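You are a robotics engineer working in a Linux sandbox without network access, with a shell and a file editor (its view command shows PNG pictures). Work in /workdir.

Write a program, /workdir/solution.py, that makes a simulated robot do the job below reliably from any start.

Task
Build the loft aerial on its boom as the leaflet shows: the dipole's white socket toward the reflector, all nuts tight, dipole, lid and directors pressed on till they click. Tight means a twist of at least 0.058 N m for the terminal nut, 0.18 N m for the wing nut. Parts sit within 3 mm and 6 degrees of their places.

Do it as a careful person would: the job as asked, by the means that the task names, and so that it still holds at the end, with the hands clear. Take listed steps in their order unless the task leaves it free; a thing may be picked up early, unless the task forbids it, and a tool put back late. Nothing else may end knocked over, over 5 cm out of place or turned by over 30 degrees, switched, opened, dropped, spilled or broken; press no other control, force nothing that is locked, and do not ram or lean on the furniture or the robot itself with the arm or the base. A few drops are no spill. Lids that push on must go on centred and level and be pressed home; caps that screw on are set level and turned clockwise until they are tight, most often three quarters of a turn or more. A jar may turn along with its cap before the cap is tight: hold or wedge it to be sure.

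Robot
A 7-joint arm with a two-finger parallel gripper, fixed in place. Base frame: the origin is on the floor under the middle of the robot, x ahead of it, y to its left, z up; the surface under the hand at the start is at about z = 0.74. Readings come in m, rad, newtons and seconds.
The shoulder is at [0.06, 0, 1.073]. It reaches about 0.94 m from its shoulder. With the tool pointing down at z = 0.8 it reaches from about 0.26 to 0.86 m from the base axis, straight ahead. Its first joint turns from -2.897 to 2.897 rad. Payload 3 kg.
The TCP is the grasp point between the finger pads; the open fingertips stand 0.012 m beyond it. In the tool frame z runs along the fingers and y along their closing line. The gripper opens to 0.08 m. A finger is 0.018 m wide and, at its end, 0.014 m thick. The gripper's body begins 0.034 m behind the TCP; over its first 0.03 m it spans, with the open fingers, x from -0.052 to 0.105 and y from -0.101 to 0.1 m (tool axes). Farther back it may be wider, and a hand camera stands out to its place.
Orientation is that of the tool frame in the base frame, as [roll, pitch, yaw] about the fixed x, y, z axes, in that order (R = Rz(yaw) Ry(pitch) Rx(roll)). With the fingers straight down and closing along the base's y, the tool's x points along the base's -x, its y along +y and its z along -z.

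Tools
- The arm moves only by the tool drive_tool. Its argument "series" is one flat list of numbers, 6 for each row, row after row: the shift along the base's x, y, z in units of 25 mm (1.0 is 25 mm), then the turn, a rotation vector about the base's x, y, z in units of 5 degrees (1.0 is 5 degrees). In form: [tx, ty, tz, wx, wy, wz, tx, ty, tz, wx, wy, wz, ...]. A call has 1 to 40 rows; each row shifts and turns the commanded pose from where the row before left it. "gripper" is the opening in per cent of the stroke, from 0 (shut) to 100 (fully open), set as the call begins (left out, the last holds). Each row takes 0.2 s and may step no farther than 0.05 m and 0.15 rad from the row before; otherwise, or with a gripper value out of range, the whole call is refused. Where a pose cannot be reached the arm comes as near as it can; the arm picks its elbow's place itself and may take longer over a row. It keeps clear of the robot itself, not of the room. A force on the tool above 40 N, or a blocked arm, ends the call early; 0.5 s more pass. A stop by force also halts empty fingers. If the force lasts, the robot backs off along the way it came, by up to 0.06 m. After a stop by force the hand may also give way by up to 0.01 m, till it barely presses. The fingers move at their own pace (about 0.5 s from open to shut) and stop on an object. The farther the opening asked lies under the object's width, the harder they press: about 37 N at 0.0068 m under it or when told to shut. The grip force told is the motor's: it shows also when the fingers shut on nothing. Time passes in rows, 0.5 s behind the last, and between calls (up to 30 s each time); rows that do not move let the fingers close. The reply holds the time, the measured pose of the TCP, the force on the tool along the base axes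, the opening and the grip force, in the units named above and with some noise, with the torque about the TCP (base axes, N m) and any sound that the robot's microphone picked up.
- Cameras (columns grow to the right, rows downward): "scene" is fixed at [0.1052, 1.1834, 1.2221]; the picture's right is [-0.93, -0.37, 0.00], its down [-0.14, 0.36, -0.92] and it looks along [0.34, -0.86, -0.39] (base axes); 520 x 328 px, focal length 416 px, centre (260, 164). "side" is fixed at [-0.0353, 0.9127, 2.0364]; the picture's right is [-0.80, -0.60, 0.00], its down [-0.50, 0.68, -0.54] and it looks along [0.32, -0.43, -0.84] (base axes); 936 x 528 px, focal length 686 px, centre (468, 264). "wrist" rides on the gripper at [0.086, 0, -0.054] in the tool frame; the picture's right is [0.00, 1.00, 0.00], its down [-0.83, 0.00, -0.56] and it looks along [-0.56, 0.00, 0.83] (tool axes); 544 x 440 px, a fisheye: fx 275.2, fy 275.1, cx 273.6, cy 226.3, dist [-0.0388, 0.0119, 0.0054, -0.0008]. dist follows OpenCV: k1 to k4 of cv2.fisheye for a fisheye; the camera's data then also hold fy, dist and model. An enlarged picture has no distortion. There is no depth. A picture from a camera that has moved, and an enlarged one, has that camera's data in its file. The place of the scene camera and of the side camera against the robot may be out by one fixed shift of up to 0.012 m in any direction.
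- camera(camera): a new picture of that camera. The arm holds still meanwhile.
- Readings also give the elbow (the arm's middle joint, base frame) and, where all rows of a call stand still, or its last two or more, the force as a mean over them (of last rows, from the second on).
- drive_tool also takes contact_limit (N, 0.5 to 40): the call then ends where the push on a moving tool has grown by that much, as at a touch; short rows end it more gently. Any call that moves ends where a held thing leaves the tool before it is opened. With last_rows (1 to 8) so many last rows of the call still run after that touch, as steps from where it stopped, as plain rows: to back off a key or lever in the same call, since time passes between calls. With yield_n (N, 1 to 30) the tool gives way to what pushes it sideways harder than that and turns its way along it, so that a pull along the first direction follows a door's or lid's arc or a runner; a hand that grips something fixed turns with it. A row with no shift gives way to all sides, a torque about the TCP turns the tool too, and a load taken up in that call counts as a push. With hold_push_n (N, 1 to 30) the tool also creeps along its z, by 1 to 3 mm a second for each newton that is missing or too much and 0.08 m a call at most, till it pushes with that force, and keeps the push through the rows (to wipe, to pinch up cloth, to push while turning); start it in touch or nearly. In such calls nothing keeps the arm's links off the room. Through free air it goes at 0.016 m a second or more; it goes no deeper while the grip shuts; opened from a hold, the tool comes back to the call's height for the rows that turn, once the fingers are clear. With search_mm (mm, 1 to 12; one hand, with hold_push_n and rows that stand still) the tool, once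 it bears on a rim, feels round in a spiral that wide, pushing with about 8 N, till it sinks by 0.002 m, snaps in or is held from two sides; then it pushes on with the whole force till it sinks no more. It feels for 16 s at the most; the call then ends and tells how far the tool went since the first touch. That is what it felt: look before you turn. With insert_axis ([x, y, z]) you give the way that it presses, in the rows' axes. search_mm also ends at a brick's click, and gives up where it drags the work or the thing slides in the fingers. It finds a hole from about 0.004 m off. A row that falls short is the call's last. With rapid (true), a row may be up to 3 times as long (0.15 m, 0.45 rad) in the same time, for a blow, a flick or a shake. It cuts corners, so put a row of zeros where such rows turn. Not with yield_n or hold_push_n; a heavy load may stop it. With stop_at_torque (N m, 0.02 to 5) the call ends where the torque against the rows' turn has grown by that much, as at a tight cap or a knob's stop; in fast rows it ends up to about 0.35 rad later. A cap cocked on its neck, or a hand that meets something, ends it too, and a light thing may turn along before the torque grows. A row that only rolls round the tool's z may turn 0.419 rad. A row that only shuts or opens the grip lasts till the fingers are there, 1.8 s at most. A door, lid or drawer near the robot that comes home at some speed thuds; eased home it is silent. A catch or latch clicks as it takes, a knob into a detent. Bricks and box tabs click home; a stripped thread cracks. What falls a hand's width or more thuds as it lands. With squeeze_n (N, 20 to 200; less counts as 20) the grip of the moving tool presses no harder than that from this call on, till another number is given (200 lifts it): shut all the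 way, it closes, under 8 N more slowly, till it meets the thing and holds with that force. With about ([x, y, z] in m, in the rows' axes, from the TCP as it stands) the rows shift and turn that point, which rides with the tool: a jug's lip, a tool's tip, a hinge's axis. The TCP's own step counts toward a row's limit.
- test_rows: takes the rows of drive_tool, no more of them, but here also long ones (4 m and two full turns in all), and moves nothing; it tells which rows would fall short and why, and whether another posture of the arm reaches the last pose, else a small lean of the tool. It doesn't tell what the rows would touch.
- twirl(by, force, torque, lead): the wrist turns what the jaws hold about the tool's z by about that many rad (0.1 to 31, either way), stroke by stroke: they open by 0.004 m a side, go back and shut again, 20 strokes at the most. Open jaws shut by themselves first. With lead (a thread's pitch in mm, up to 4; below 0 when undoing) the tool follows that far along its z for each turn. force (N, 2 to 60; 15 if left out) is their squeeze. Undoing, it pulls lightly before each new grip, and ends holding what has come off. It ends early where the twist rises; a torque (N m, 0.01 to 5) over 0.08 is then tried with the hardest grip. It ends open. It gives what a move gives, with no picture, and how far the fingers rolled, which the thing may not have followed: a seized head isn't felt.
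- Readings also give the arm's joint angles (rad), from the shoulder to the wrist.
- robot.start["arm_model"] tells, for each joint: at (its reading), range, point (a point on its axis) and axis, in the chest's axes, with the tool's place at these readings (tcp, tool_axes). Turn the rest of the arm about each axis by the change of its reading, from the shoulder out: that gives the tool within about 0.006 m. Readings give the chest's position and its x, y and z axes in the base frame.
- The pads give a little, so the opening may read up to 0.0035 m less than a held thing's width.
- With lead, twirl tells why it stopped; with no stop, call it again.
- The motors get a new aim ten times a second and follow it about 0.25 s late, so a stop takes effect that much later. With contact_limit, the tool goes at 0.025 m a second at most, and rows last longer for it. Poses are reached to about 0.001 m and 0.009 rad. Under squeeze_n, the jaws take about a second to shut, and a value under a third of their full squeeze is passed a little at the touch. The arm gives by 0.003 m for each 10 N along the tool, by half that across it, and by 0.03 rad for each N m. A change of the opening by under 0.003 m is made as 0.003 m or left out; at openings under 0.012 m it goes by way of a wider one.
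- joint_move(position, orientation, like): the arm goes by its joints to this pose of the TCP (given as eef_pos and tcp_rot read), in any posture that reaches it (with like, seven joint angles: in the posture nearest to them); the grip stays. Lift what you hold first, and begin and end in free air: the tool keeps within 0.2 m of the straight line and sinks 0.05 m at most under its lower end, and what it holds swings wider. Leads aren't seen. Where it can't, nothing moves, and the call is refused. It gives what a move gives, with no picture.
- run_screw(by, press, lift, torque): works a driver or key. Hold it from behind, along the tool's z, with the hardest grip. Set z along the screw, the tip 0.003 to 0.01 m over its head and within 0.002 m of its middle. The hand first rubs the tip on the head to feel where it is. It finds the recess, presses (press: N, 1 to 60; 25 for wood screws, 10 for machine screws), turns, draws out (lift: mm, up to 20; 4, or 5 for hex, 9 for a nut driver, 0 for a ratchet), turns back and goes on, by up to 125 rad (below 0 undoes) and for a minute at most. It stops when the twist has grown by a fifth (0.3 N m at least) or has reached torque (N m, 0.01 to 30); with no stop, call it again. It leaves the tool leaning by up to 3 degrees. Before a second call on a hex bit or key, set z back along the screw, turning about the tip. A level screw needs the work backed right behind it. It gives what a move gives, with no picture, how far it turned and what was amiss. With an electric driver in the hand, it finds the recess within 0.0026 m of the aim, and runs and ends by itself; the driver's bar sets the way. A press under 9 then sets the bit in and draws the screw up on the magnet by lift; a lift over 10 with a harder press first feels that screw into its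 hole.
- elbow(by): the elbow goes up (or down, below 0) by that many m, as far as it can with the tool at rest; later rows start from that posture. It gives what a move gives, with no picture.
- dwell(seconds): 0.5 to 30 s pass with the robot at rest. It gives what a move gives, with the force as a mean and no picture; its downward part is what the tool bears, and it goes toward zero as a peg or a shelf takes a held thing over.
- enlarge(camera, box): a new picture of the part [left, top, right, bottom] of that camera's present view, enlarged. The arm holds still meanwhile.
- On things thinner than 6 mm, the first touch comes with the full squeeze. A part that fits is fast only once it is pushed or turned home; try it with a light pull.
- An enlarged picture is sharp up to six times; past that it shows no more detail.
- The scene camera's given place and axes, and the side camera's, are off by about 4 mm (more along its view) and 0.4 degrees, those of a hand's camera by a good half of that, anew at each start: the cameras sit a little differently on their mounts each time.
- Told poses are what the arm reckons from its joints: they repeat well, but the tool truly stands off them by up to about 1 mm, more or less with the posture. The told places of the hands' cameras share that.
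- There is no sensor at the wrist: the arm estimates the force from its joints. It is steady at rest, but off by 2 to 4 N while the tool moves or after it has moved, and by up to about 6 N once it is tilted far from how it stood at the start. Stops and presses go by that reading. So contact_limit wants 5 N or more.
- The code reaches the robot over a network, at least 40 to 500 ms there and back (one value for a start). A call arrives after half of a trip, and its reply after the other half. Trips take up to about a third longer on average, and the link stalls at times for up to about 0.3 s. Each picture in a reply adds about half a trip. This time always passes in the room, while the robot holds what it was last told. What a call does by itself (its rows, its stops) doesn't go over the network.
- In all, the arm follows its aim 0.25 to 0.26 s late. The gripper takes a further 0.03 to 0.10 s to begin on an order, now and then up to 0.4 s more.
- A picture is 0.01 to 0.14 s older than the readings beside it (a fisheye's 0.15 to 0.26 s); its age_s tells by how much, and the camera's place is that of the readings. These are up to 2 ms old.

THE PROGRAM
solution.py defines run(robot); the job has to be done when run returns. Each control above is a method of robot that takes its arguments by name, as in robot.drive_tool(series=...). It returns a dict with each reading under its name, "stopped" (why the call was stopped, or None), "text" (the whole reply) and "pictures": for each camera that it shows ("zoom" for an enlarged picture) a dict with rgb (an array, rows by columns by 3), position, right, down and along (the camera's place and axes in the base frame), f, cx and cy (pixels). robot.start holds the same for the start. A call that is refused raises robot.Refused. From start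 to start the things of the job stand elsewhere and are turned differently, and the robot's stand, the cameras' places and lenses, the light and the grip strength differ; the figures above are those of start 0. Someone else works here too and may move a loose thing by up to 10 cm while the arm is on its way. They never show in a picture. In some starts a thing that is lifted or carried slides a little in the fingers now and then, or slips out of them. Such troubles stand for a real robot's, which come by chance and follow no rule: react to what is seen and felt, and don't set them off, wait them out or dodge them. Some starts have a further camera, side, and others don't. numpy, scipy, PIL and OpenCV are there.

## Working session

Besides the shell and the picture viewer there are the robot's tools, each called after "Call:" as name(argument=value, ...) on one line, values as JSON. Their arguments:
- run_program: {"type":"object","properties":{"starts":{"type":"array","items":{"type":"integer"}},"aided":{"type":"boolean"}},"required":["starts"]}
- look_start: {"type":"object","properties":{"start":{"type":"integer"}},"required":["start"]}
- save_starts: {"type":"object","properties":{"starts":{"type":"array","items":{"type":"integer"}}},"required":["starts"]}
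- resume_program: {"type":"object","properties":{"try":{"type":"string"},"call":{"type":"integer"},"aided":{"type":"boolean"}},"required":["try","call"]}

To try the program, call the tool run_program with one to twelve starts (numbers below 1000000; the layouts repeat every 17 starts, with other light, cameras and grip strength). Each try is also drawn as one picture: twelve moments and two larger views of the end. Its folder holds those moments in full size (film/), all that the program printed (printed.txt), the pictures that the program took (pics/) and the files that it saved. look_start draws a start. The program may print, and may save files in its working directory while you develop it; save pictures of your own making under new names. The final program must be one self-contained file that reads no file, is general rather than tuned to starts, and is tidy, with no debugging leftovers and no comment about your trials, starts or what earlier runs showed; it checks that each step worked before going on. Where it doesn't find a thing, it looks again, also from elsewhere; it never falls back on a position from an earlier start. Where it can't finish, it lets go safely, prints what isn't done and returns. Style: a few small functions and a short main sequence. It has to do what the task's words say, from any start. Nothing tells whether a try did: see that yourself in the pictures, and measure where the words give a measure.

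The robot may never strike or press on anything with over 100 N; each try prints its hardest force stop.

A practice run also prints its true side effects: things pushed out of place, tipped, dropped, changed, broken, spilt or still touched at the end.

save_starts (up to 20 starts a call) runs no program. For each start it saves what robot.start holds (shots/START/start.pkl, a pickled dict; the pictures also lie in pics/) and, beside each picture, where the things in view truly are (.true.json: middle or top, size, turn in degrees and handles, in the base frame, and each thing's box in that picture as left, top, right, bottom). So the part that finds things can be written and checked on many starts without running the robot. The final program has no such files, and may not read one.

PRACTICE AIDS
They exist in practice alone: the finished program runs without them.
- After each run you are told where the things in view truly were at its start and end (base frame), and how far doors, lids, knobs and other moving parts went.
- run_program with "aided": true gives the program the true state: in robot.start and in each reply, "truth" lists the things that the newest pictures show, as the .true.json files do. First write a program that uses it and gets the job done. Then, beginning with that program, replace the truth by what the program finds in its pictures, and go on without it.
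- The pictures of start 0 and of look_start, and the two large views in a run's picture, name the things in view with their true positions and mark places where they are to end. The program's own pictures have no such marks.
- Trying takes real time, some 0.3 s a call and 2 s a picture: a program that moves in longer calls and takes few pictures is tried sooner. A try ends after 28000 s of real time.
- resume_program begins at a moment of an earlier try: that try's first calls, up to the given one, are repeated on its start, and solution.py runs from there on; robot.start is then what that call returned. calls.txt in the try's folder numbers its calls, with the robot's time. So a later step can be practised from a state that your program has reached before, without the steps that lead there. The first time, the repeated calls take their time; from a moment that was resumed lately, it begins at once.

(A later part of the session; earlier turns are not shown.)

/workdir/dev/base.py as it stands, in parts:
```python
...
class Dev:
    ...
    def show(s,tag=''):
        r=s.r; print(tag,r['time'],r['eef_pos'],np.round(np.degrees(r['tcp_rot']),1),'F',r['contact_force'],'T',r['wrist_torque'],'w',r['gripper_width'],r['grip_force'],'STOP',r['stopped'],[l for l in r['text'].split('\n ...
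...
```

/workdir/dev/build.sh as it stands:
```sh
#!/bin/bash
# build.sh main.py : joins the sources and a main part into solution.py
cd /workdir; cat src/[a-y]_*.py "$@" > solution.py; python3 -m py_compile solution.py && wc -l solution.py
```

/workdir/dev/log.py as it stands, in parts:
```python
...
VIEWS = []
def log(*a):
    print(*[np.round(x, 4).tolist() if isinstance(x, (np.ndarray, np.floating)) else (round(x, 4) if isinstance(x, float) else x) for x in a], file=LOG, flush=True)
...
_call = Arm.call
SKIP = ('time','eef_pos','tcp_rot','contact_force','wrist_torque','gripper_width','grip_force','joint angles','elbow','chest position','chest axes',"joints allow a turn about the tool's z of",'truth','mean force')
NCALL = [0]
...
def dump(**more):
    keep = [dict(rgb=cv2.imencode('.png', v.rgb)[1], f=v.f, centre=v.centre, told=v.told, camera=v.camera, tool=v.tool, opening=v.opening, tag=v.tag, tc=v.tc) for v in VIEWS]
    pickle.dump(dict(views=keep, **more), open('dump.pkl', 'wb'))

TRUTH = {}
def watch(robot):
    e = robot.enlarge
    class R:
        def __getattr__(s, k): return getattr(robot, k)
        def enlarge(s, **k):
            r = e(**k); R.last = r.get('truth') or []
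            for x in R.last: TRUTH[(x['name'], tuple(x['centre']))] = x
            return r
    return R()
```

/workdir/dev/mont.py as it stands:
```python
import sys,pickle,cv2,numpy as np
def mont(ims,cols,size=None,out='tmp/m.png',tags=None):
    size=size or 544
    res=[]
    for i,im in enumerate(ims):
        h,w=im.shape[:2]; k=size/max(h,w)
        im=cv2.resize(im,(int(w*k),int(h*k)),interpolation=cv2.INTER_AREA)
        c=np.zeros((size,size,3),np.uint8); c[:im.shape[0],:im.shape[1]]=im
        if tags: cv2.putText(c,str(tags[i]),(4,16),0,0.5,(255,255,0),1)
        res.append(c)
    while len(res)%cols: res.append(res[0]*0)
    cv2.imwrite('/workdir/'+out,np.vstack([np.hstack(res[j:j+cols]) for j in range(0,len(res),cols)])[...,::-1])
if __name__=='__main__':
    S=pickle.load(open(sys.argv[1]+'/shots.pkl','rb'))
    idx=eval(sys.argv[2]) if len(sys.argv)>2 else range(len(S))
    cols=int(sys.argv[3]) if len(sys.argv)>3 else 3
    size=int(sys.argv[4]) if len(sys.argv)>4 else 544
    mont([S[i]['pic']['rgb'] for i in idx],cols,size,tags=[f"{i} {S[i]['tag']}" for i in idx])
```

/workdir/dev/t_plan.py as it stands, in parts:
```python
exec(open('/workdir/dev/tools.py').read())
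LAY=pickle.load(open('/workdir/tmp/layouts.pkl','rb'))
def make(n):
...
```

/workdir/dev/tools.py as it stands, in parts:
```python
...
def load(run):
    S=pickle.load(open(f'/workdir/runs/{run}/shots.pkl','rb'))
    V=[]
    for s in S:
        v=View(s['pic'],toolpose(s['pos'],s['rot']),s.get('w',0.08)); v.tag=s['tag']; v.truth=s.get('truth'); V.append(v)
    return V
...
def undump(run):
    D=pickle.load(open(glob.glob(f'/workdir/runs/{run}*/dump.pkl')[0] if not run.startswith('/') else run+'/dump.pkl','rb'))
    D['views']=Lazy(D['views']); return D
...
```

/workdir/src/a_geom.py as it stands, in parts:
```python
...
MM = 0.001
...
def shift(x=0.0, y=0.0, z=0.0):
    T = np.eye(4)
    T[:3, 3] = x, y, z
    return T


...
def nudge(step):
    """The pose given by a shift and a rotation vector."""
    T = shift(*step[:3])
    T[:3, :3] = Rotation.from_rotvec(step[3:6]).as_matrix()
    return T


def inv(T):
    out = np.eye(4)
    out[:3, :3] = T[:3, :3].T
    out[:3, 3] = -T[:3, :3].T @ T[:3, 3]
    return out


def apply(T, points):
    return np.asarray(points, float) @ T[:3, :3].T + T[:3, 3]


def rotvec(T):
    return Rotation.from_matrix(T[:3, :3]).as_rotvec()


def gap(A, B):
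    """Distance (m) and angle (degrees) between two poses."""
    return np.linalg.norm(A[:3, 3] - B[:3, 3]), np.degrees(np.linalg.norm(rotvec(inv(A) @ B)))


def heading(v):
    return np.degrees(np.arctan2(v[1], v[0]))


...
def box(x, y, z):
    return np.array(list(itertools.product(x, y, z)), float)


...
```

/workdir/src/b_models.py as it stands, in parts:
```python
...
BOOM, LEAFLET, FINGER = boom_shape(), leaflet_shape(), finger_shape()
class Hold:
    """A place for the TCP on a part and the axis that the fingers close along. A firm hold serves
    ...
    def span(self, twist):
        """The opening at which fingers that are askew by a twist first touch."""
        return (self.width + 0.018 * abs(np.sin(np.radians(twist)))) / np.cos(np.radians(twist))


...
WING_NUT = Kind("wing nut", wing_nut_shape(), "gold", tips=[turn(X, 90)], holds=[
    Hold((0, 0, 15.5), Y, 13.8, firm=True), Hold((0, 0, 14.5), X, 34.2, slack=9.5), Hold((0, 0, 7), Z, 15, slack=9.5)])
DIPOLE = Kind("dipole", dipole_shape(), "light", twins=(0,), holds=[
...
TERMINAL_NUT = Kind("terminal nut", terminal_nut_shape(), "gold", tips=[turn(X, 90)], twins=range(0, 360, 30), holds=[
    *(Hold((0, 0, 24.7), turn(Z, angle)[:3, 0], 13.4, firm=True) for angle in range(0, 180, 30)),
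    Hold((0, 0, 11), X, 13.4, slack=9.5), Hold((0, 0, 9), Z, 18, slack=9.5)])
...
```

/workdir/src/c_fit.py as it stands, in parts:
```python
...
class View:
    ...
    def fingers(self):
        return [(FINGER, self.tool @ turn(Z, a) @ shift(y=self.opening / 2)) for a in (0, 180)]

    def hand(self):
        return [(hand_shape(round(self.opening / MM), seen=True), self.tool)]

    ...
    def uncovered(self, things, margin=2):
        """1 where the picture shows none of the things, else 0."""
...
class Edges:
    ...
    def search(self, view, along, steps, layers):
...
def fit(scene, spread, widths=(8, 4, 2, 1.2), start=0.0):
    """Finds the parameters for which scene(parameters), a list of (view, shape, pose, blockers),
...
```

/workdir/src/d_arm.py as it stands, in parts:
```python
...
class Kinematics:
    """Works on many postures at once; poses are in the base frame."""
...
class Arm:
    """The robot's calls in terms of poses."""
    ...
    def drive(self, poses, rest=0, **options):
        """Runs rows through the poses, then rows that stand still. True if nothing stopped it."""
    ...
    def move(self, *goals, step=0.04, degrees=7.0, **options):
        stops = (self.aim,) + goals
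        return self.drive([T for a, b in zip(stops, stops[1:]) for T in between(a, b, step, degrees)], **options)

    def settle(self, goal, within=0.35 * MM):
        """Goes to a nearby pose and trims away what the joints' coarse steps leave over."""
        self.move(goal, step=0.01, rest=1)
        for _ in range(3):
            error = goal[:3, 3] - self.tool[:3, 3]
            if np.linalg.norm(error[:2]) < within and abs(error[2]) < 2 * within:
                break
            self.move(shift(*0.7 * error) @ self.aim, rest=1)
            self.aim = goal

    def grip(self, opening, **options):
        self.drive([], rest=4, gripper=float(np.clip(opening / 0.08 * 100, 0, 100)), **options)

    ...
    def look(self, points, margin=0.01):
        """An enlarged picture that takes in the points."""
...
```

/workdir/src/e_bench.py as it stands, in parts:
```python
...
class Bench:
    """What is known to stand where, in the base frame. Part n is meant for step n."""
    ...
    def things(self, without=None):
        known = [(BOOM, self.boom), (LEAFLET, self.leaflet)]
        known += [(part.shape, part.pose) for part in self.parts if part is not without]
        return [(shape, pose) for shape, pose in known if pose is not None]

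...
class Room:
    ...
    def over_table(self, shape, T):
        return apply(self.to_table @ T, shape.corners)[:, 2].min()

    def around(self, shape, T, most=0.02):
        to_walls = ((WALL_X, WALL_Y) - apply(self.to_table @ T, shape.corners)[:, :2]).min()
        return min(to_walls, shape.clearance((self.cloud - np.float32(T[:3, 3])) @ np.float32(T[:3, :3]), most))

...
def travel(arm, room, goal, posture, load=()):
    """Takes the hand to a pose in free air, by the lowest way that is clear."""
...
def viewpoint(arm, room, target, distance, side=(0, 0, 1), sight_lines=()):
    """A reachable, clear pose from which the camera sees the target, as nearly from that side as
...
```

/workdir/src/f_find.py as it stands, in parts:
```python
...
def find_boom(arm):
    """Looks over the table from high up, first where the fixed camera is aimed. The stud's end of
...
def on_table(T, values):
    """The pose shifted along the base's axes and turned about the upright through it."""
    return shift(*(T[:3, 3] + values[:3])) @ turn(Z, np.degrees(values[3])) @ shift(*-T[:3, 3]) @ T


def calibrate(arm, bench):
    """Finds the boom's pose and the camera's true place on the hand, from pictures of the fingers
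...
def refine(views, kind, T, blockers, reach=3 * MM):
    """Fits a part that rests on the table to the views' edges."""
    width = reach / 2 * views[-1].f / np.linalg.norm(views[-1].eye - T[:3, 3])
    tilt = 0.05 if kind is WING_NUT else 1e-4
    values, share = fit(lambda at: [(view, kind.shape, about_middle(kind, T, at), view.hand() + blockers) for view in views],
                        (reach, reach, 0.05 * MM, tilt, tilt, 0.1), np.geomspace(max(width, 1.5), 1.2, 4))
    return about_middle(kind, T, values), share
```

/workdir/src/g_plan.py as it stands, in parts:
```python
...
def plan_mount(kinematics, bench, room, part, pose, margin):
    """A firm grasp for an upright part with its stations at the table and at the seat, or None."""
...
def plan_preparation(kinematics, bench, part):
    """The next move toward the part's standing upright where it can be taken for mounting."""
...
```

```bash
cd /workdir; cat > src/h_handle.py <<'E'


# ---------------------------------------------------------------- taking and putting down

def look_at(arm, bench, spot, reach, distance, side=Z):
    """A picture of the surroundings of a spot, or None if the camera cannot get a sight of it."""
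    room = bench.room()
    station = viewpoint(arm, room, spot, distance, side, [(BOOM, bench.boom), (LEAFLET, bench.leaflet)])
    if station and travel(arm, room, *station):
        return arm.look(spot, reach)
    return None


def locate(arm, bench, part):
    """Measures a loose part where it is thought to be. Returns the view, or None."""
    kind, spot = part.kind, apply(part.pose, part.kind.middle)
    view = look_at(arm, bench, spot, kind.radius + 0.03, 0.17 + kind.radius)
    if view is None:
        return None
    others = bench.things(part)
    found = search(view, view.uncovered(others + view.hand()), bench.table, kind, spot, 0.025)
    part.pose, share = refine([view], kind, found.pose, others)
    log('locate', kind.name, 'q', found.quality, 'sight', found.in_sight, 'share', share, 'moved', np.linalg.norm(apply(part.pose, kind.middle) - spot) * 1000, 'z', part.pose[2, 2], check(part.kind, part.pose))
    return view


def corners(part, pose):
    return apply(pose, box(*zip(part.shape.low, part.shape.high)))


def take(arm, bench, part, grasp, source, seen):
    """Looks once more from close by, grips the part and lifts it. True if it is in the hand."""
    if not travel(arm, bench.room(), source.way[-1], source.posture):
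        return False
    arm.grip(grasp.opening)
    view = arm.look(corners(part, part.pose), 0.006)
    pose, share = refine([seen, view], part.kind, part.pose, bench.things(part))
    log('standoff', share, (pose - part.pose)[:3, 3] * 1000, gap(pose, part.pose)[1], check(part.kind, pose))
    change = on_table(source.tool, np.r_[(pose @ grasp.tool - source.tool)[:2, 3], 0, rotvec(pose @ inv(part.pose))[2]]) @ inv(source.tool)
    part.pose, way, tool = pose, [change @ T for T in source.way], change @ source.tool
    if arm.move(*way[::-1], contact_limit=8):
        arm.settle(tool, contact_limit=8)
    if gap(arm.tool, tool)[0] < 2.5 * MM:
        grasp.tool = inv(pose) @ arm.tool
        arm.grip(0, squeeze_n=60)
        log('gripped', arm.opening * 1000, grasp.hold.width * 1000, (arm.tool - tool)[:3, 3] * 1000)
        if arm.move(*way, step=0.01, contact_limit=12) and holding(arm, grasp):
            return True
    log('TAKE FAILED')
    return False


def holding(arm, grasp):
    return max(0.3 * MM, grasp.hold.width - 4.5 * MM) < arm.opening < grasp.hold.span(grasp.twist) + 2 * MM


def in_hand(view, part, grasp, blockers):
    """The tool's pose in the frame of the part that it holds, as a view shows it."""
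    def pose(values):
        return view.tool @ nudge(values) @ inv(grasp.tool)

    spread = (1.5 * MM, 0.7 * MM, 0.7 * MM, 0.015, 0.06, 0.04)
    values, share = fit(lambda values: [(view, part.shape, pose(values), view.hand() + blockers)], spread, (20, 10, 5, 2.5, 1.5))
    log('in hand', part.kind.name, share, values[:3] * 1000, np.degrees(values[3:]), check(part.kind, pose(values)))
    return inv(pose(values)) @ view.tool, share


def put_down(arm, bench, part, grasp, target, settled):
    """Carries the part to a station at the table and lets go of it there."""
    room = bench.room(part)
    travel(arm, room, target.way[-1], target.posture, [(part.shape, inv(grasp.tool))])
    view = arm.look(corners(part, arm.tool @ inv(grasp.tool)), 0.006)
    held, share = in_hand(view, part, grasp, bench.things(part))
    lowest = min(room.over_table(part.shape, target.tool @ inv(held)), room.over_table(grasp.hand, target.tool))
    tool = shift(z=-lowest) @ target.tool
    if arm.move(shift(z=4 * MM) @ tool, contact_limit=8):
        arm.move(tool, step=0.002, contact_limit=6)
    log('down', (arm.tool - tool)[:3, 3] * 1000, lowest * 1000)
    arm.grip(grasp.opening)
    arm.move(*target.way, contact_limit=8)
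    part.pose = settled
E
python3 - <<'E'
s=open('/workdir/src/d_arm.py').read()
s=s.replace('''    def settle(self, goal, within=0.35 * MM):
        """Goes to a nearby pose and trims away what the joints' coarse steps leave over."""
        self.move(goal, step=0.01, rest=1)
        for _ in range(3):
            error = goal[:3, 3] - self.tool[:3, 3]
            if np.linalg.norm(error[:2]) < within and abs(error[2]) < 2 * within:
                break
            self.move(shift(*0.7 * error) @ self.aim, rest=1)
            self.aim = goal
''','''    def settle(self, goal, within=0.35 * MM, **options):
        """Goes to a nearby pose and trims away what the joints' coarse steps leave over."""
        free = self.move(goal, step=0.01, **options)
        for _ in range(3):
            error = goal[:3, 3] - self.tool[:3, 3]
            if not free or (np.linalg.norm(error[:2]) < within and abs(error[2]) < 2 * within):
                break
            free = self.move(shift(*0.7 * error) @ self.aim, **options)
        return free
''')
open('/workdir/src/d_arm.py','w').write(s)
s=open('/workdir/dev/log.py').read()
s=s[:s.index('TRUTH = {}')]+'''TRUTH = {}
LAST = []
CALLS = [0]
class Watch:
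    def __init__(s, robot): s.robot = robot
    def __getattr__(s, k):
        f = getattr(s.robot, k)
        if not callable(f): return f
        def g(**a):
            r = f(**a); CALLS[0] += 1
            if k == 'enlarge':
                LAST[:] = r.get('truth') or []
                for x in LAST: TRUTH[(x['name'], tuple(x['centre']))] = x
            return r
        return g
watch = Watch
NAMES = {'red director': 'long director', 'yellow director': 'medium director', 'blue director': 'short director', 'lid': 'junction lid', 'dipole': 'folded dipole', 'reflector': 'reflector screen'}
def check(kind, T):
    c = apply(T, kind.middle); xs = [x for x in LAST if x['name'] == NAMES.get(kind.name, kind.name)]
    if not xs: return ''
    x = min(xs, key=lambda x: np.linalg.norm(c - x['centre']))
    return f"[true d {((c - x['centre']) * 1000).round(1).tolist()} tilt {x['tilt']} yaw {x['yaw']} vs {heading(np.cross(T[:3, 1], Z)) if kind not in (WING_NUT, TERMINAL_NUT) else heading(T[:3, 0]):.1f}]"
def save_state(arm, bench, name):
    pickle.dump(dict(boom=bench.boom, leaflet=bench.leaflet, parts=[(p.pose, p.mounted) for p in bench.parts], kin=arm.kinematics.__dict__, lens={k: v for k, v in arm.lens.items()},
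                     told_mount=arm.told_mount, correction=arm.correction, tc=arm.table_colour, calls=CALLS[0]), open(f'state_{name}.pkl', 'wb'))
    log('STATE', name, 'calls', CALLS[0], 'views', len(VIEWS))
def load_state(robot, path):
    S = pickle.load(open(path, 'rb')); arm = Arm.__new__(Arm); arm.robot, arm.reading = robot, robot.start
    arm.kinematics = Kinematics.__new__(Kinematics); arm.kinematics.__dict__.update(S['kin'])
    arm.aim, arm.lens, arm.told_mount, arm.correction, arm.table_colour = arm.tool, S['lens'], S['told_mount'], S['correction'], S['tc']
    bench = Bench(S['boom']); bench.leaflet = S['leaflet']; CALLS[0] = S['calls']
    for p, (T, m) in zip(bench.parts, S['parts']): p.pose, p.mounted = T, m
    return arm, bench
'''
open('/workdir/dev/log.py','w').write(s)
E
cat > dev/e7.py <<'E'

def opening(robot, n):
    arm = Arm(robot)
    boom, view = find_boom(arm)
    values, share = fit(lambda p: [(view, BOOM, on_table(boom, p), view.fingers())], (0.01, 0.01, 0.002, 0.02), (4, 2, 1.2, 1))
    bench = Bench(on_table(boom, values))
    calibrate(arm, bench)
    L = pickle.load(open('/workdir/tmp/layouts.pkl', 'rb'))[n]; bench.leaflet = L['leaflet']
    for name, T in L['parts']:
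        next(p for p in bench.parts if p.kind.name == name and p.pose is None).pose = T
    return arm, bench

def prepare(arm, bench, part, seen):
    grasp, source, target, settled = plan_preparation(arm.kinematics, bench, part)
    log('PREP', part.kind.name, 'hold', part.kind.holds.index(grasp.hold), 'twist', grasp.twist, 'lean', np.degrees(np.arcsin(-source.tool[2, 0])), np.degrees(np.arcsin(-target.tool[2, 0])))
    if take(arm, bench, part, grasp, source, seen):
        put_down(arm, bench, part, grasp, target, settled)

def fetch(arm, bench, part):
    for _ in range(5):
        seen = locate(arm, bench, part)
        plan = next(filter(None, (plan_mount(arm.kinematics, bench, bench.room(part), part, part.pose, m) for m in MARGINS)), None)
        if not plan: prepare(arm, bench, part, seen); continue
        grasp, source, target = plan
        seat = target.tool @ inv(grasp.tool)
        if take(arm, bench, part, grasp, source, seen): return grasp, target, seat
        raise RuntimeError('take')

def hover(arm, bench, part, grasp, target, seat):
    room = bench.room(part)
    h = next(h for h in np.arange(0.01, 0.08, 0.002) if room.around(part.shape, shift(z=h) @ seat) > 0.006)
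    travel(arm, room, shift(z=h) @ seat @ grasp.tool, target.posture, [(part.shape, inv(grasp.tool))])
    near = apply(bench.boom, [apply(inv(bench.boom), seat[:3, 3]) + (x, 0, 0) for x in (-0.055, 0.055)])
    view = arm.look(np.vstack([near, np.clip(corners(part, arm.tool @ inv(grasp.tool)), seat[:3, 3] - 0.06, seat[:3, 3] + 0.09)]), 0.004)
    held, share = in_hand(view, part, grasp, bench.things(part))
    fixed = [(BOOM, bench.boom)] + [(p.shape, p.pose) for p in bench.parts if p.mounted]
    def scene(v):
        return [(view, s, shift(*v) @ T, view.hand() + [(part.shape, view.tool @ inv(held))] + [(a, shift(*v) @ b) for a, b in fixed if b is not T]) for s, T in fixed]
    v, share = fit(scene, (1.5 * MM, 1.5 * MM, 0.4 * MM), (10, 5, 2.5, 1.5))
    log('target', share, v * 1000, 'hover', h, 'view', len(VIEWS) - 1)
    seat = shift(*v) @ seat
    arm.settle(shift(z=h - 0.003) @ seat @ held)
    return held, seat, h

def creep(arm, seat, held, h, limit, step=MM):
    arm.drive([], rest=3); f0 = np.array(arm.reading['contact_force']); out = []
    for k in range(70):
        z = (arm.tool @ inv(held) - seat)[2, 3]
        arm.move(shift(z=-(step if z < 0.014 else 3 * MM)) @ arm.aim, rest=2)
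        f = arm.reading['contact_force'] - f0; d = (arm.tool @ inv(held) - seat)[:3, 3] * 1000
        snd = [l for l in arm.reading['text'].split('\n') if 'sound' in l or 'heard' in l or 'click' in l]
        out.append(f"{d[2]:.1f}:{f[2]:.0f}" + (str(snd) if snd else ''))
        if f[2] > limit or arm.reading['stopped'] or d[2] < -3: break
    log('CREEP', ' '.join(out), 'xy', d[:2], 'f', f)

def run(robot):
    robot = watch(robot)
    try:
        arm, bench = opening(robot, 4)
        save_state(arm, bench, 'open')
        for k in (0, 1):
            part = bench.parts[k]
            grasp, target, seat = fetch(arm, bench, part)
            held, seat, h = hover(arm, bench, part, grasp, target, seat)
            save_state(arm, bench, f'hover{k}'); pickle.dump((held, seat, h), open(f'hover{k}.pkl', 'wb'))
            creep(arm, seat, held, h, 8)
            if k == 0:
                arm.grip(0.012); arm.move(shift(z=0.04) @ arm.aim)
                part.pose, part.mounted = seat, True
                arm.look(corners(part, seat)); log('mounted', check(part.kind, seat))
        arm.look(apply(seat, (0, 0, 0.01)), 0.03); log('nut', check(part.kind, seat))
    except Exception:
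        log(traceback.format_exc())
    dump()
E
dev/build.sh dev/log.py dev/e7.py
```

```text
1285 solution.py
```

Call:
run_program(starts=[208], aided=true)

```text
start 208: the program ran to its end; ended at 166 s after 113 calls; force stops 0; side effects: ae reflector is still touched; picture: runs/014_start208/film.png
truly, at the start (base frame, m): matching board middle [0.407, 0.51, 0.747], turned -69.0 degrees; reflector screen middle [-0.04, 0.802, 0.785], turned 144.0 degrees; long director middle [0.596, 0.267, 0.754], turned 69.0 degrees; long director middle [0.471, 0.132, 0.75], turned -135.0 degrees; medium director middle [0.315, 0.267, 0.75], turned 37.0 degrees; medium director middle [0.567, 0.174, 0.75], turned 50.0 degrees; short director middle [0.43, 0.328, 0.754], turned 77.0 degrees; short director middle [0.677, 0.495, 0.75], turned -153.0 degrees; short director middle [0.351, 0.544, 0.75], turned 132.0 degrees; folded dipole middle [0.267, 0.691, 0.758], turned -125.0 degrees; terminal nut middle [0.202, 0.382, 0.747], turned -176.0 degrees; terminal nut middle [0.25, 0.527, 0.747], turned 94.0 degrees; junction lid middle [0.282, 0.411, 0.755], turned -154.0 degrees; wing nut middle [0.021, 0.587, 0.747], turned -161.0 degrees
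truly, at the end (base frame, m): matching board middle [0.407, 0.51, 0.747], turned -69.0 degrees; reflector screen middle [0.013, 0.778, 0.806], turned 125.0 degrees; long director middle [0.596, 0.267, 0.754], turned 69.0 degrees; long director middle [0.471, 0.132, 0.75], turned -135.0 degrees; medium director middle [0.315, 0.267, 0.75], turned 37.0 degrees; medium director middle [0.567, 0.174, 0.75], turned 50.0 degrees; short director middle [0.43, 0.328, 0.754], turned 77.0 degrees; short director middle [0.677, 0.495, 0.75], turned -153.0 degrees; short director middle [0.351, 0.544, 0.75], turned 132.0 degrees; folded dipole middle [0.267, 0.691, 0.758], turned -125.0 degrees; terminal nut middle [0.202, 0.382, 0.747], turned -176.0 degrees; terminal nut middle [0.25, 0.527, 0.747], turned 94.0 degrees; junction lid middle [0.282, 0.411, 0.755], turned -154.0 degrees; wing nut middle [-0.075, 0.65, 0.749], turned -103.0 degrees; fuse carton middle [-0.283, 0.87, 0.751], turned -42.0 degrees; capacitor carton middle [-0.228, 0.921, 0.755], turned -42.0 degrees
```

```bash
cd /workdir; grep -v '^   >' runs/014_start208/log.txt | cut -c1-260; grep '^   >' runs/014_start208/log.txt | sed -n '8,40p' | cut -c1-250
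```

```text
STATE open calls 16 views 9
locate reflector q 0.8532999753952026 sight 0.9988999962806702 share 0.8092 moved 1.2732 z 1.0 [true d [2.2, -0.6, 1.1] tilt 0 yaw 144.0 vs 144.0]
standoff 0.7889 [-0.3915, 0.3576, 0.0058] 0.244 [true d [1.9, -0.2, 1.1] tilt 0 yaw 144.0 vs 144.2]
gripped 1.9 2.0 [0.0594, -0.0834, -0.2693]
in hand reflector 0.2439 [0.9417, -0.4553, 0.1493] [0.0307, 3.164, 0.5878] [true d [96.0, -76.0, 101.5] tilt 90 yaw 148.0 vs -45.6]
target 0.9521 [-0.7935, -1.8467, -0.0149] hover 0.046 view 11
STATE hover0 calls 35 views 12
CREEP 40.1:1 37.2:1 34.1:1 30.8:2 28.1:2 25.2:2 21.9:2 18.5:3 16.3:2 13.0:2 12.2:2 11.1:2 10.2:3 9.0:4 8.0:3 7.4:2 6.3:2 5.5:3 4.2:3 3.1:3 2.3:2 1.1:3 0.2:3 -0.8:4 -2.0:3 -2.7:2 -3.7:3 xy [0.6605, -0.5135] f [-0.5, 0.5, 2.6]
mounted [true d [94.0, -79.2, 55.1] tilt 90 yaw 148.0 vs -45.1]
locate wing nut q 0.3790999948978424 sight 0.9993000030517578 share 0.9202 moved 3.6843 z 0.0648 [true d [-1.6, 1.5, 1.0] tilt 90 yaw -161.0 vs -162.0]
PREP wing nut hold 2 twist 0 lean -30.0 -30.0
standoff 0.4461 [1.1638, -2.3614, -0.3867] 3.4297 [true d [-0.5, -0.9, 1.0] tilt 90 yaw -161.0 vs -161.7]
gripped 12.5 15.0 [-0.4038, -0.3085, -0.3606]
in hand wing nut 0.25 [-3.7798, -0.5322, -0.9904] [0.2941, -2.2451, -1.531] [true d [-0.0, -2.2, -0.5] tilt 90 yaw 168.0 vs -160.5]
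down [0.2481, 0.9359, 0.2494] -1.5899
locate wing nut q 0.7864000201225281 sight 0.9993000030517578 share 0.6471 moved 1.1022 z 0.0334 [true d [0.2, -0.8, 1.0] tilt 90 yaw 172.0 vs 171.0]
PREP wing nut hold 1 twist 0 lean 30.0 -50.0844
standoff 0.4379 [0.9793, -0.3718, 1.0273] 12.5302 [true d [0.7, -1.2, 1.0] tilt 90 yaw 172.0 vs 173.3]
gripped 12.5 34.2 [0.2051, -0.5324, -0.3606]
TAKE FAILED
locate wing nut q -0.9988999962806702 sight 0.9782000184059143 share 0.0 moved 36.1204 z 1.0 [true d [66.2, 11.3, -89.0] tilt 39 yaw 171.0 vs 70.0]
standoff 0.0375 [0.5839, -0.2494, 0.0004] 1.1576 [true d [7.9, 29.0, 1.0] tilt 0 yaw -103.0 vs 71.0]
gripped 1.5 13.8 [-0.2529, -0.0267, 0.0317]
TAKE FAILED
Traceback (most recent call last):
  File "solution.py", line 1274, in run
    grasp, target, seat = fetch(arm, bench, part)
                          ~~~~~^^^^^^^^^^^^^^^^^^
  File "solution.py", line 1238, in fetch
    raise RuntimeError('take')
RuntimeError: take

   > 30.2 drive_tool {'series': 25} p [-0.0026, 0.7906, 0.9948] F [0.1, -0.3, 1.3] Tz 0.15 w 0.0802 0.0  
   > 31.8 joint_move {} p [-0.0032, 0.7906, 0.9952] F [-0.8, 1.2, 0.4] Tz 0.32 w 0.0802 0.0  
   > 32.6 drive_tool {'series': 1} p [-0.0034, 0.7903, 0.9945] F [0.6, 0.4, 0.2] Tz 0.42 w 0.0802 0.0  
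   > 37.5 drive_tool {'series': 19} p [-0.0136, 0.7832, 0.8537] F [0.5, -0.6, 0.0] Tz 0.27 w 0.0802 0.1  
   > 38.2 drive_tool {'series': 1} p [-0.0136, 0.7834, 0.8539] F [0.3, -0.2, -0.9] Tz 0.19 w 0.0802 0.1  
   > 40.0 drive_tool {'series': 4, 'gripper': 18.0} p [-0.0136, 0.7834, 0.8539] F [0.4, -0.1, -0.9] Tz 0.19 w 0.0141 0.1  
   > 42.4 drive_tool {'series': 3, 'contact_limit': 8} p [-0.0138, 0.7838, 0.823] F [0.3, 0.0, 1.6] Tz 0.21 w 0.0141 0.0  
   > 43.1 drive_tool {'series': 1, 'contact_limit': 8} p [-0.0138, 0.7842, 0.8188] F [0.6, -0.1, 0.8] Tz 0.24 w 0.0141 0.1  
   > 44.5 drive_tool {'series': 4, 'gripper': 0.0, 'squeeze_n': 60} p [-0.0138, 0.7842, 0.8188] F [0.3, -0.2, 0.7] Tz 0.17 w 0.0019 43.8  
   > 46.7 drive_tool {'series': 6, 'contact_limit': 12} p [-0.014, 0.7839, 0.8537] F [0.0, 0.6, -2.4] Tz 0.03 w 0.0019 43.7  
   > 48.0 drive_tool {'series': 33} p [-0.0034, 0.7821, 0.9212] F [0.5, -0.4, -1.1] Tz 0.22 w 0.0 33.5 stopped in row 4: the held thing left the tool; the commanded pose is now the measured one ['stopped in row 4: the held thing left the tool; the co
   > 53.2 drive_tool {'series': 23} p [0.1144, 0.6925, 0.9055] F [-0.8, 0.2, -0.1] Tz 0.3 w 0.0 33.8  
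   > 54.4 drive_tool {'series': 1} p [0.1123, 0.6892, 0.9021] F [0.8, 0.5, 0.8] Tz 0.4 w 0.0 33.4  
   > 55.1 drive_tool {'series': 1} p [0.1136, 0.6898, 0.9023] F [1.2, 0.1, 0.0] Tz 0.34 w 0.0 33.3  
   > 55.9 drive_tool {'series': 1} p [0.1135, 0.6898, 0.9023] F [1.2, 0.1, -0.1] Tz 0.34 w 0.0 33.3  
   > 56.7 drive_tool {'series': 1} p [0.1145, 0.6888, 0.9023] F [1.2, -1.2, -1.0] Tz 0.2 w 0.0 33.3  
   > 57.8 drive_tool {'series': 3} p [0.1144, 0.6888, 0.9021] F [1.3, -1.1, -1.1] Tz 0.21 w 0.0 33.3  
   > 59.0 drive_tool {'series': 3} p [0.1143, 0.6889, 0.8991] F [0.7, -0.6, -0.4] Tz 0.23 w 0.0 33.5  
   > 60.2 drive_tool {'series': 3} p [0.1143, 0.6887, 0.8962] F [0.2, -0.8, -0.1] Tz 0.25 w 0.0 34.0  
   > 61.4 drive_tool {'series': 3} p [0.1143, 0.6886, 0.8931] F [0.9, -0.6, -0.2] Tz 0.31 w 0.0 33.7  
   > 62.5 drive_tool {'series': 3} p [0.114, 0.6881, 0.8898] F [-0.6, 0.7, 0.5] Tz 0.33 w 0.0 33.7  
   > 63.7 drive_tool {'series': 3} p [0.1138, 0.6879, 0.887] F [-0.6, -0.3, 0.9] Tz 0.27 w 0.0 33.4  
   > 64.9 drive_tool {'series': 3} p [0.114, 0.688, 0.8841] F [-0.4, 0.9, 1.4] Tz 0.4 w 0.0 33.7  
   > 66.0 drive_tool {'series': 3} p [0.1139, 0.6881, 0.8809] F [0.0, 0.7, 1.3] Tz 0.3 w 0.0 33.5  
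   > 67.2 drive_tool {'series': 3} p [0.114, 0.6881, 0.8775] F [-0.1, 1.1, 1.9] Tz 0.33 w 0.0 33.5  
   > 68.4 drive_tool {'series': 3} p [0.1138, 0.6883, 0.8753] F [-1.0, 0.6, 1.4] Tz 0.3 w 0.0 33.1  
   > 69.5 drive_tool {'series': 3} p [0.1139, 0.6882, 0.872] F [-0.6, -1.0, 0.5] Tz 0.37 w 0.0 33.3  
   > 70.7 drive_tool {'series': 3} p [0.1138, 0.6883, 0.8712] F [-0.3, -1.0, 0.5] Tz 0.46 w 0.0 33.5  
   > 71.9 drive_tool {'series': 3} p [0.1143, 0.6882, 0.87] F [-0.1, 0.3, 0.8] Tz 0.5 w 0.0 33.3  
   > 73.0 drive_tool {'series': 3} p [0.1141, 0.6883, 0.8691] F [-0.7, 0.0, 1.6] Tz 0.5 w 0.0 33.0  
   > 74.2 drive_tool {'series': 3} p [0.1142, 0.6885, 0.868] F [-0.1, 0.6, 2.4] Tz 0.46 w 0.0 33.2  
   > 75.4 drive_tool {'series': 3} p [0.1139, 0.6885, 0.867] F [0.3, 0.1, 1.8] Tz 0.36 w 0.0 33.1  
   > 76.5 drive_tool {'series': 3} p [0.1142, 0.6884, 0.8663] F [0.7, 0.4, 1.2] Tz 0.39 w 0.0 33.8  
```

View /workdir/runs/014_start208/film.png

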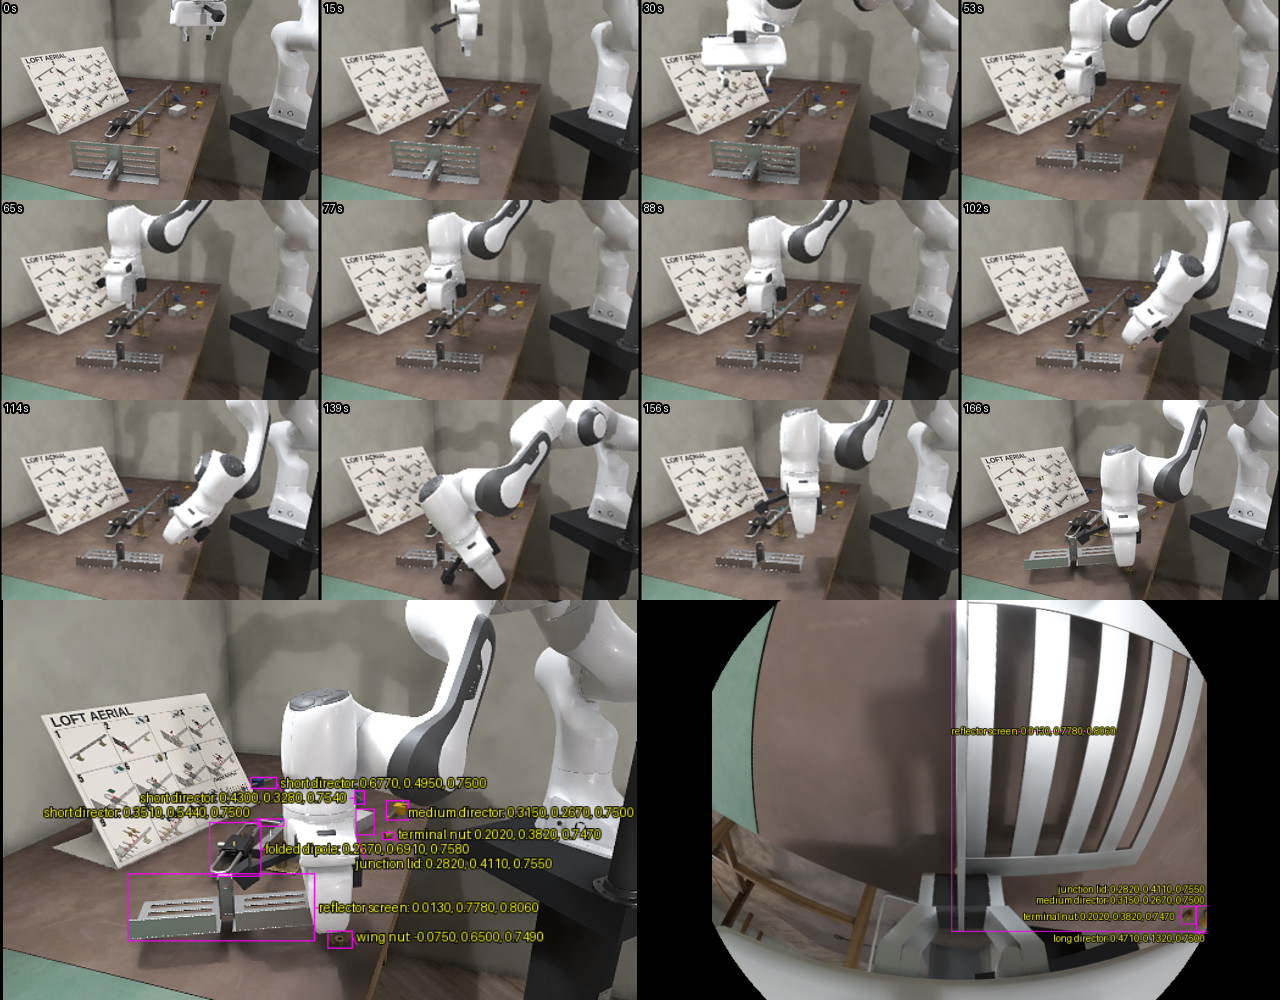

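```bash
cd /workdir; cat > tmp/a.py <<'E'
exec(open('/workdir/dev/tools.py').read())
D=undump('014_start208'); V=D['views']
mont([V[i].rgb for i in (10,13,14,15,16,17,18,19)],4,400,tags=[10,13,14,15,16,17,18,19])
E
python3 tmp/a.py; grep -n -B8 -A3 "gripped 12.5 34" runs/014_start208/log.txt | cut -c1-200
```

```text
92-   > 132.6 joint_move {} p [-0.0933, 0.6597, 0.7917] F [-0.6, -1.9, -0.7] Tz 0.17 w 0.0224 0.1  
93-   > 133.4 drive_tool {'series': 1} p [-0.0926, 0.6598, 0.7917] F [-0.6, -0.8, -1.0] Tz 0.24 w 0.0224 0.0  
94-   > 134.9 drive_tool {'series': 4, 'gripper': 58.24999999999999} p [-0.0926, 0.6597, 0.7917] F [-0.6, -0.8, -1.0] Tz 0.24 w 0.0467 0.0  
95-standoff 0.4379 [0.9793, -0.3718, 1.0273] 12.5302 [true d [0.7, -1.2, 1.0] tilt 90 yaw 172.0 vs 173.3]
96-   > 137.3 drive_tool {'series': 3, 'contact_limit': 8} p [-0.0909, 0.6599, 0.7603] F [-0.4, -1.6, -0.4] Tz 0.36 w 0.0467 0.0  
97-   > 138.1 drive_tool {'series': 1, 'contact_limit': 8} p [-0.0909, 0.6605, 0.757] F [-1.1, -1.1, 1.1] Tz 0.32 w 0.0467 0.1  
98-   > 138.8 drive_tool {'series': 1, 'contact_limit': 8} p [-0.0909, 0.6604, 0.7568] F [-1.0, -1.0, 1.1] Tz 0.31 w 0.0467 0.0  
99-   > 140.4 drive_tool {'series': 4, 'gripper': 0.0, 'squeeze_n': 60} p [-0.0909, 0.6596, 0.7563] F [0.1, -1.6, -1.4] Tz 0.32 w 0.0125 43.8  
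100:gripped 12.5 34.2 [0.2051, -0.5324, -0.3606]
101-   > 142.6 drive_tool {'series': 6, 'contact_limit': 12} p [-0.0903, 0.6602, 0.7915] F [0.4, -1.8, -2.8] Tz 0.12 w 0.0125 44.1  
102-TAKE FAILED
103-   > 147.8 drive_tool {'series': 23} p [-0.1282, 0.6658, 0.8451] F [0.4, -1.8, -0.6] Tz 0.3 w 0.0125 44.0  
```

View /workdir/tmp/m.png

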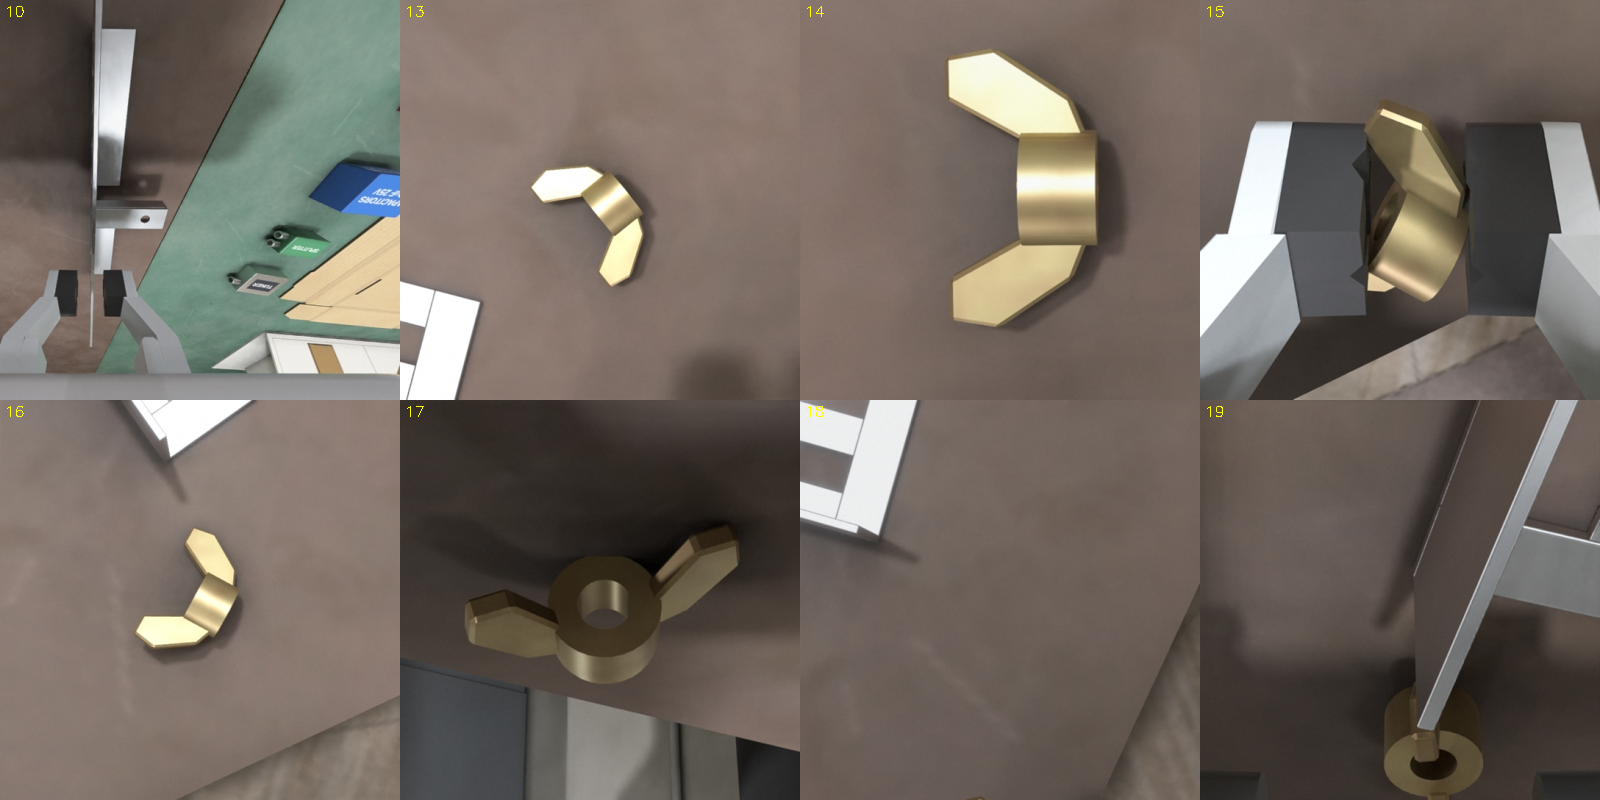

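```bash
cd /workdir; python3 - <<'E'
s=open('src/b_models.py').read()
s=s.replace(", Hold((0, 0, 7), Z, 15, slack=9.5)])","])")
open('src/b_models.py','w').write(s)
s=open('src/h_handle.py').read()
a=s.index('    view = arm.look(corners(part, arm.tool @ inv(grasp.tool)), 0.006)\n    held, share'); b=s.index('    if arm.move(shift(z=4 * MM) @ tool')
s=s[:a]+"    tool = target.tool\n"+s[b:]
s=s.replace(", lowest * 1000)",")")
open('src/h_handle.py','w').write(s)
s=open('dev/e7.py').read()
s=s.replace("arm, bench = opening(robot, 4)","arm, bench = opening(robot, 1)")
s=s.replace("""        for k in (0, 1):
""","""        prepare(arm, bench, bench.parts[2], locate(arm, bench, bench.parts[2]))
        for k in (0, 1):
""")
s=s.replace("    near = apply(bench.boom, [","    assert holding(arm, grasp)\n    near = apply(bench.boom, [")
open('dev/e7.py','w').write(s)
E
cat > dev/show.sh <<'E'
#!/bin/bash
# show.sh RUN : the log without the calls, but with their stops and sounds
cat /workdir/runs/$1*/log.txt | grep -vE '^   > .* [0-9.]+  (\[.stops so far[^,]*,[^,]*\])?$' | sed -E "s/; the commanded pose is now the measured one//g; s/\(the readings are from after the stop\)//g; s/\[.stopped in row[^]]*\]//" | cut -c1-${2:-260}
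E
chmod +x dev/show.sh; dev/build.sh dev/log.py dev/e7.py
```

```text
1284 solution.py
```

Call:
run_program(starts=[222], aided=true)

```text
start 222: the program ran to its end; ended at 162 s after 92 calls; force stops 2, the hardest at 45 N; side effects: none; picture: runs/015_start222/film.png
truly, at the start (base frame, m): matching board middle [0.354, 0.51, 0.747], turned -43.0 degrees; reflector screen middle [0.107, 0.833, 0.785], turned 136.0 degrees; long director middle [0.54, 0.386, 0.75], turned 156.0 degrees; long director middle [0.695, 0.307, 0.754], turned 51.0 degrees; medium director middle [0.559, 0.245, 0.75], turned -46.0 degrees; medium director middle [0.702, 0.45, 0.75], turned -142.0 degrees; short director middle [0.468, 0.114, 0.754], turned 60.0 degrees; short director middle [0.63, 0.173, 0.75], turned 62.0 degrees; short director middle [0.296, 0.388, 0.75], turned -90.0 degrees; folded dipole middle [0.166, 0.715, 0.758], turned 126.0 degrees; terminal nut middle [0.378, 0.212, 0.747], turned -96.0 degrees; terminal nut middle [0.289, 0.267, 0.747], turned 10.0 degrees; junction lid middle [0.29, 0.61, 0.755], turned -176.0 degrees; wing nut middle [0.101, 0.451, 0.747], turned 52.0 degrees; aerial leaflet middle [0.524, 0.722, 0.873], turned -45.0 degrees
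truly, at the end (base frame, m): matching board middle [0.354, 0.51, 0.747], turned -43.0 degrees; reflector screen middle [0.184, 0.598, 0.839], turned -31.0 degrees; long director middle [0.54, 0.386, 0.75], turned 156.0 degrees; long director middle [0.695, 0.307, 0.754], turned 51.0 degrees; medium director middle [0.559, 0.245, 0.75], turned -46.0 degrees; medium director middle [0.702, 0.45, 0.75], turned -142.0 degrees; short director middle [0.468, 0.114, 0.754], turned 60.0 degrees; short director middle [0.63, 0.173, 0.75], turned 62.0 degrees; short director middle [0.296, 0.388, 0.75], turned -90.0 degrees; folded dipole middle [-0.017, 0.661, 0.758], turned 87.0 degrees; terminal nut middle [0.378, 0.212, 0.747], turned -96.0 degrees; terminal nut middle [0.289, 0.267, 0.747], turned 10.0 degrees; junction lid middle [0.29, 0.61, 0.755], turned -176.0 degrees; wing nut middle [0.101, 0.451, 0.747], turned 52.0 degrees
```

```bash
cd /workdir; dev/show.sh 015 330
```

```text
STATE open calls 16 views 9
locate dipole q 0.595300018787384 sight 0.9991000294685364 share 0.978 moved 1.6165 z 1.0 [true d [1.6, -0.5, -0.8] tilt 0 yaw 126.0 vs 126.4]
PREP dipole hold 10 twist 0 lean -50.0 -50.0
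standoff 0.9615 [-0.2721, 0.1119, -0.0006] 0.1331 [true d [1.3, -0.3, -0.8] tilt 0 yaw 126.0 vs 126.5]
gripped 39.6 40.0 [-0.1248, 0.9512, 0.7728]
down [0.6928, -0.5389, 0.6728]
locate reflector q 0.8784999847412109 sight 0.9988999962806702 share 0.7279 moved 1.4525 z 1.0 [true d [0.8, -0.8, -0.8] tilt 0 yaw 136.0 vs 136.6]
PREP reflector hold 0 twist 0 lean 16.0 16.0
standoff 0.7212 [-0.1012, 0.9866, 0.006] 0.0352 [true d [0.7, 0.1, -0.8] tilt 0 yaw 136.0 vs 136.6]
gripped 1.8 2.0 [-0.3057, -0.005, -0.3304]
down [-0.2213, 0.5012, 0.2696]
locate reflector q 0.9215999841690063 sight 0.9406999945640564 share 0.7166 moved 1.1524 z 1.0 [true d [1.3, -0.7, -0.8] tilt 0 yaw 97.0 vs 96.7]
standoff 0.7975 [-0.4611, -0.3172, 0.0058] 0.2277 [true d [0.9, -1.0, -0.8] tilt 0 yaw 97.0 vs 97.0]
gripped 1.8 2.0 [-0.179, -0.3513, -0.2301]
in hand reflector 0.8524 [-1.626, 0.1136, -0.4046] [-0.5457, -3.2723, 0.6705] [true d [1.2, 1.9, -0.5] tilt 0 yaw -45.0 vs -45.7]
target 0.9712 [0.8417, -0.5989, 0.2574] hover 0.046 view 15
STATE hover0 calls 79 views 16
CREEP 40.4:2 40.3:6 40.2:12 xy [0.3789, 0.9773] f [0.1, -2.4, 11.7]
mounted [true d [21.5, 22.6, -25.5] tilt 38 yaw -47.0 vs -45.0]
   > 155.6 drive_tool {'series': 1} p [0.1344, 0.4686, 0.8449] F [1.4, 0.3, -1.1] Tz 0.09 w 0.0117 0.2 stopped in row 1: the force on the tool passed its limit at 40 N  ['stops so far: 1, the hardest at 40 N', 'stopped in row 1: the force on the tool passed its limit at 40 N ']
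PREP wing nut hold 1 twist 0 lean -48.0 34.5854
   > 158.2 drive_tool {'series': 13} p [0.0953, 0.4746, 0.8313] F [-0.3, 0.8, -2.6] Tz 0.33 w 0.0117 0.1 stopped in row 9: the force on the tool passed its limit at 45 N  ['stops so far: 2, the hardest at 45 N', 'stopped in row 9: the force on the tool passed its limit at 45 N ']
Traceback (most recent call last):
  File "solution.py", line 1273, in run
    grasp, target, seat = fetch(arm, bench, part)
                          ~~~~~^^^^^^^^^^^^^^^^^^
  File "solution.py", line 1231, in fetch
    if not plan: prepare(arm, bench, part, seen); continue
                 ~~~~~~~^^^^^^^^^^^^^^^^^^^^^^^^
  File "solution.py", line 1224, in prepare
    if take(arm, bench, part, grasp, source, seen):
       ~~~~^^^^^^^^^^^^^^^^^^^^^^^^^^^^^^^^^^^^^^^
  File "solution.py", line 1110, in take
    pose, share = refine([seen, view], part.kind, part.pose, bench.things(part))
                  ~~~~~~^^^^^^^^^^^^^^^^^^^^^^^^^^^^^^^^^^^^^^^^^^^^^^^^^^^^^^^^
  File "solution.py", line 876, in refine
    values, share = fit(lambda at: [(view, kind.shape, about_middle(kind, T, at), view.hand() + blockers) for view in views],
                    ~~~^^^^^^^^^^^^^^^^^^^^^^^^^^^^^^^^^^^^^^^^^^^^^^^^^^^^^^^^^^^^^^^^^^^^^^^^^^^^^^^^^^^^^^^^^^^^^^^^^^^^^^
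  File "solution.py", line 456, in fit
    edges = [Edges(*item, 3 * width) for item in scene(values)]
                                                 ~~~~~^^^^^^^^
  File "solution.py", line 876, in <lambda>
    values, share = fit(lambda at: [(view, kind.shape, about_middle(kind, T, at), view.hand() + blockers) for view in views],
                                                                                  ^^^^^^^^^
AttributeError: 'NoneType' object has no attribute 'hand'
```

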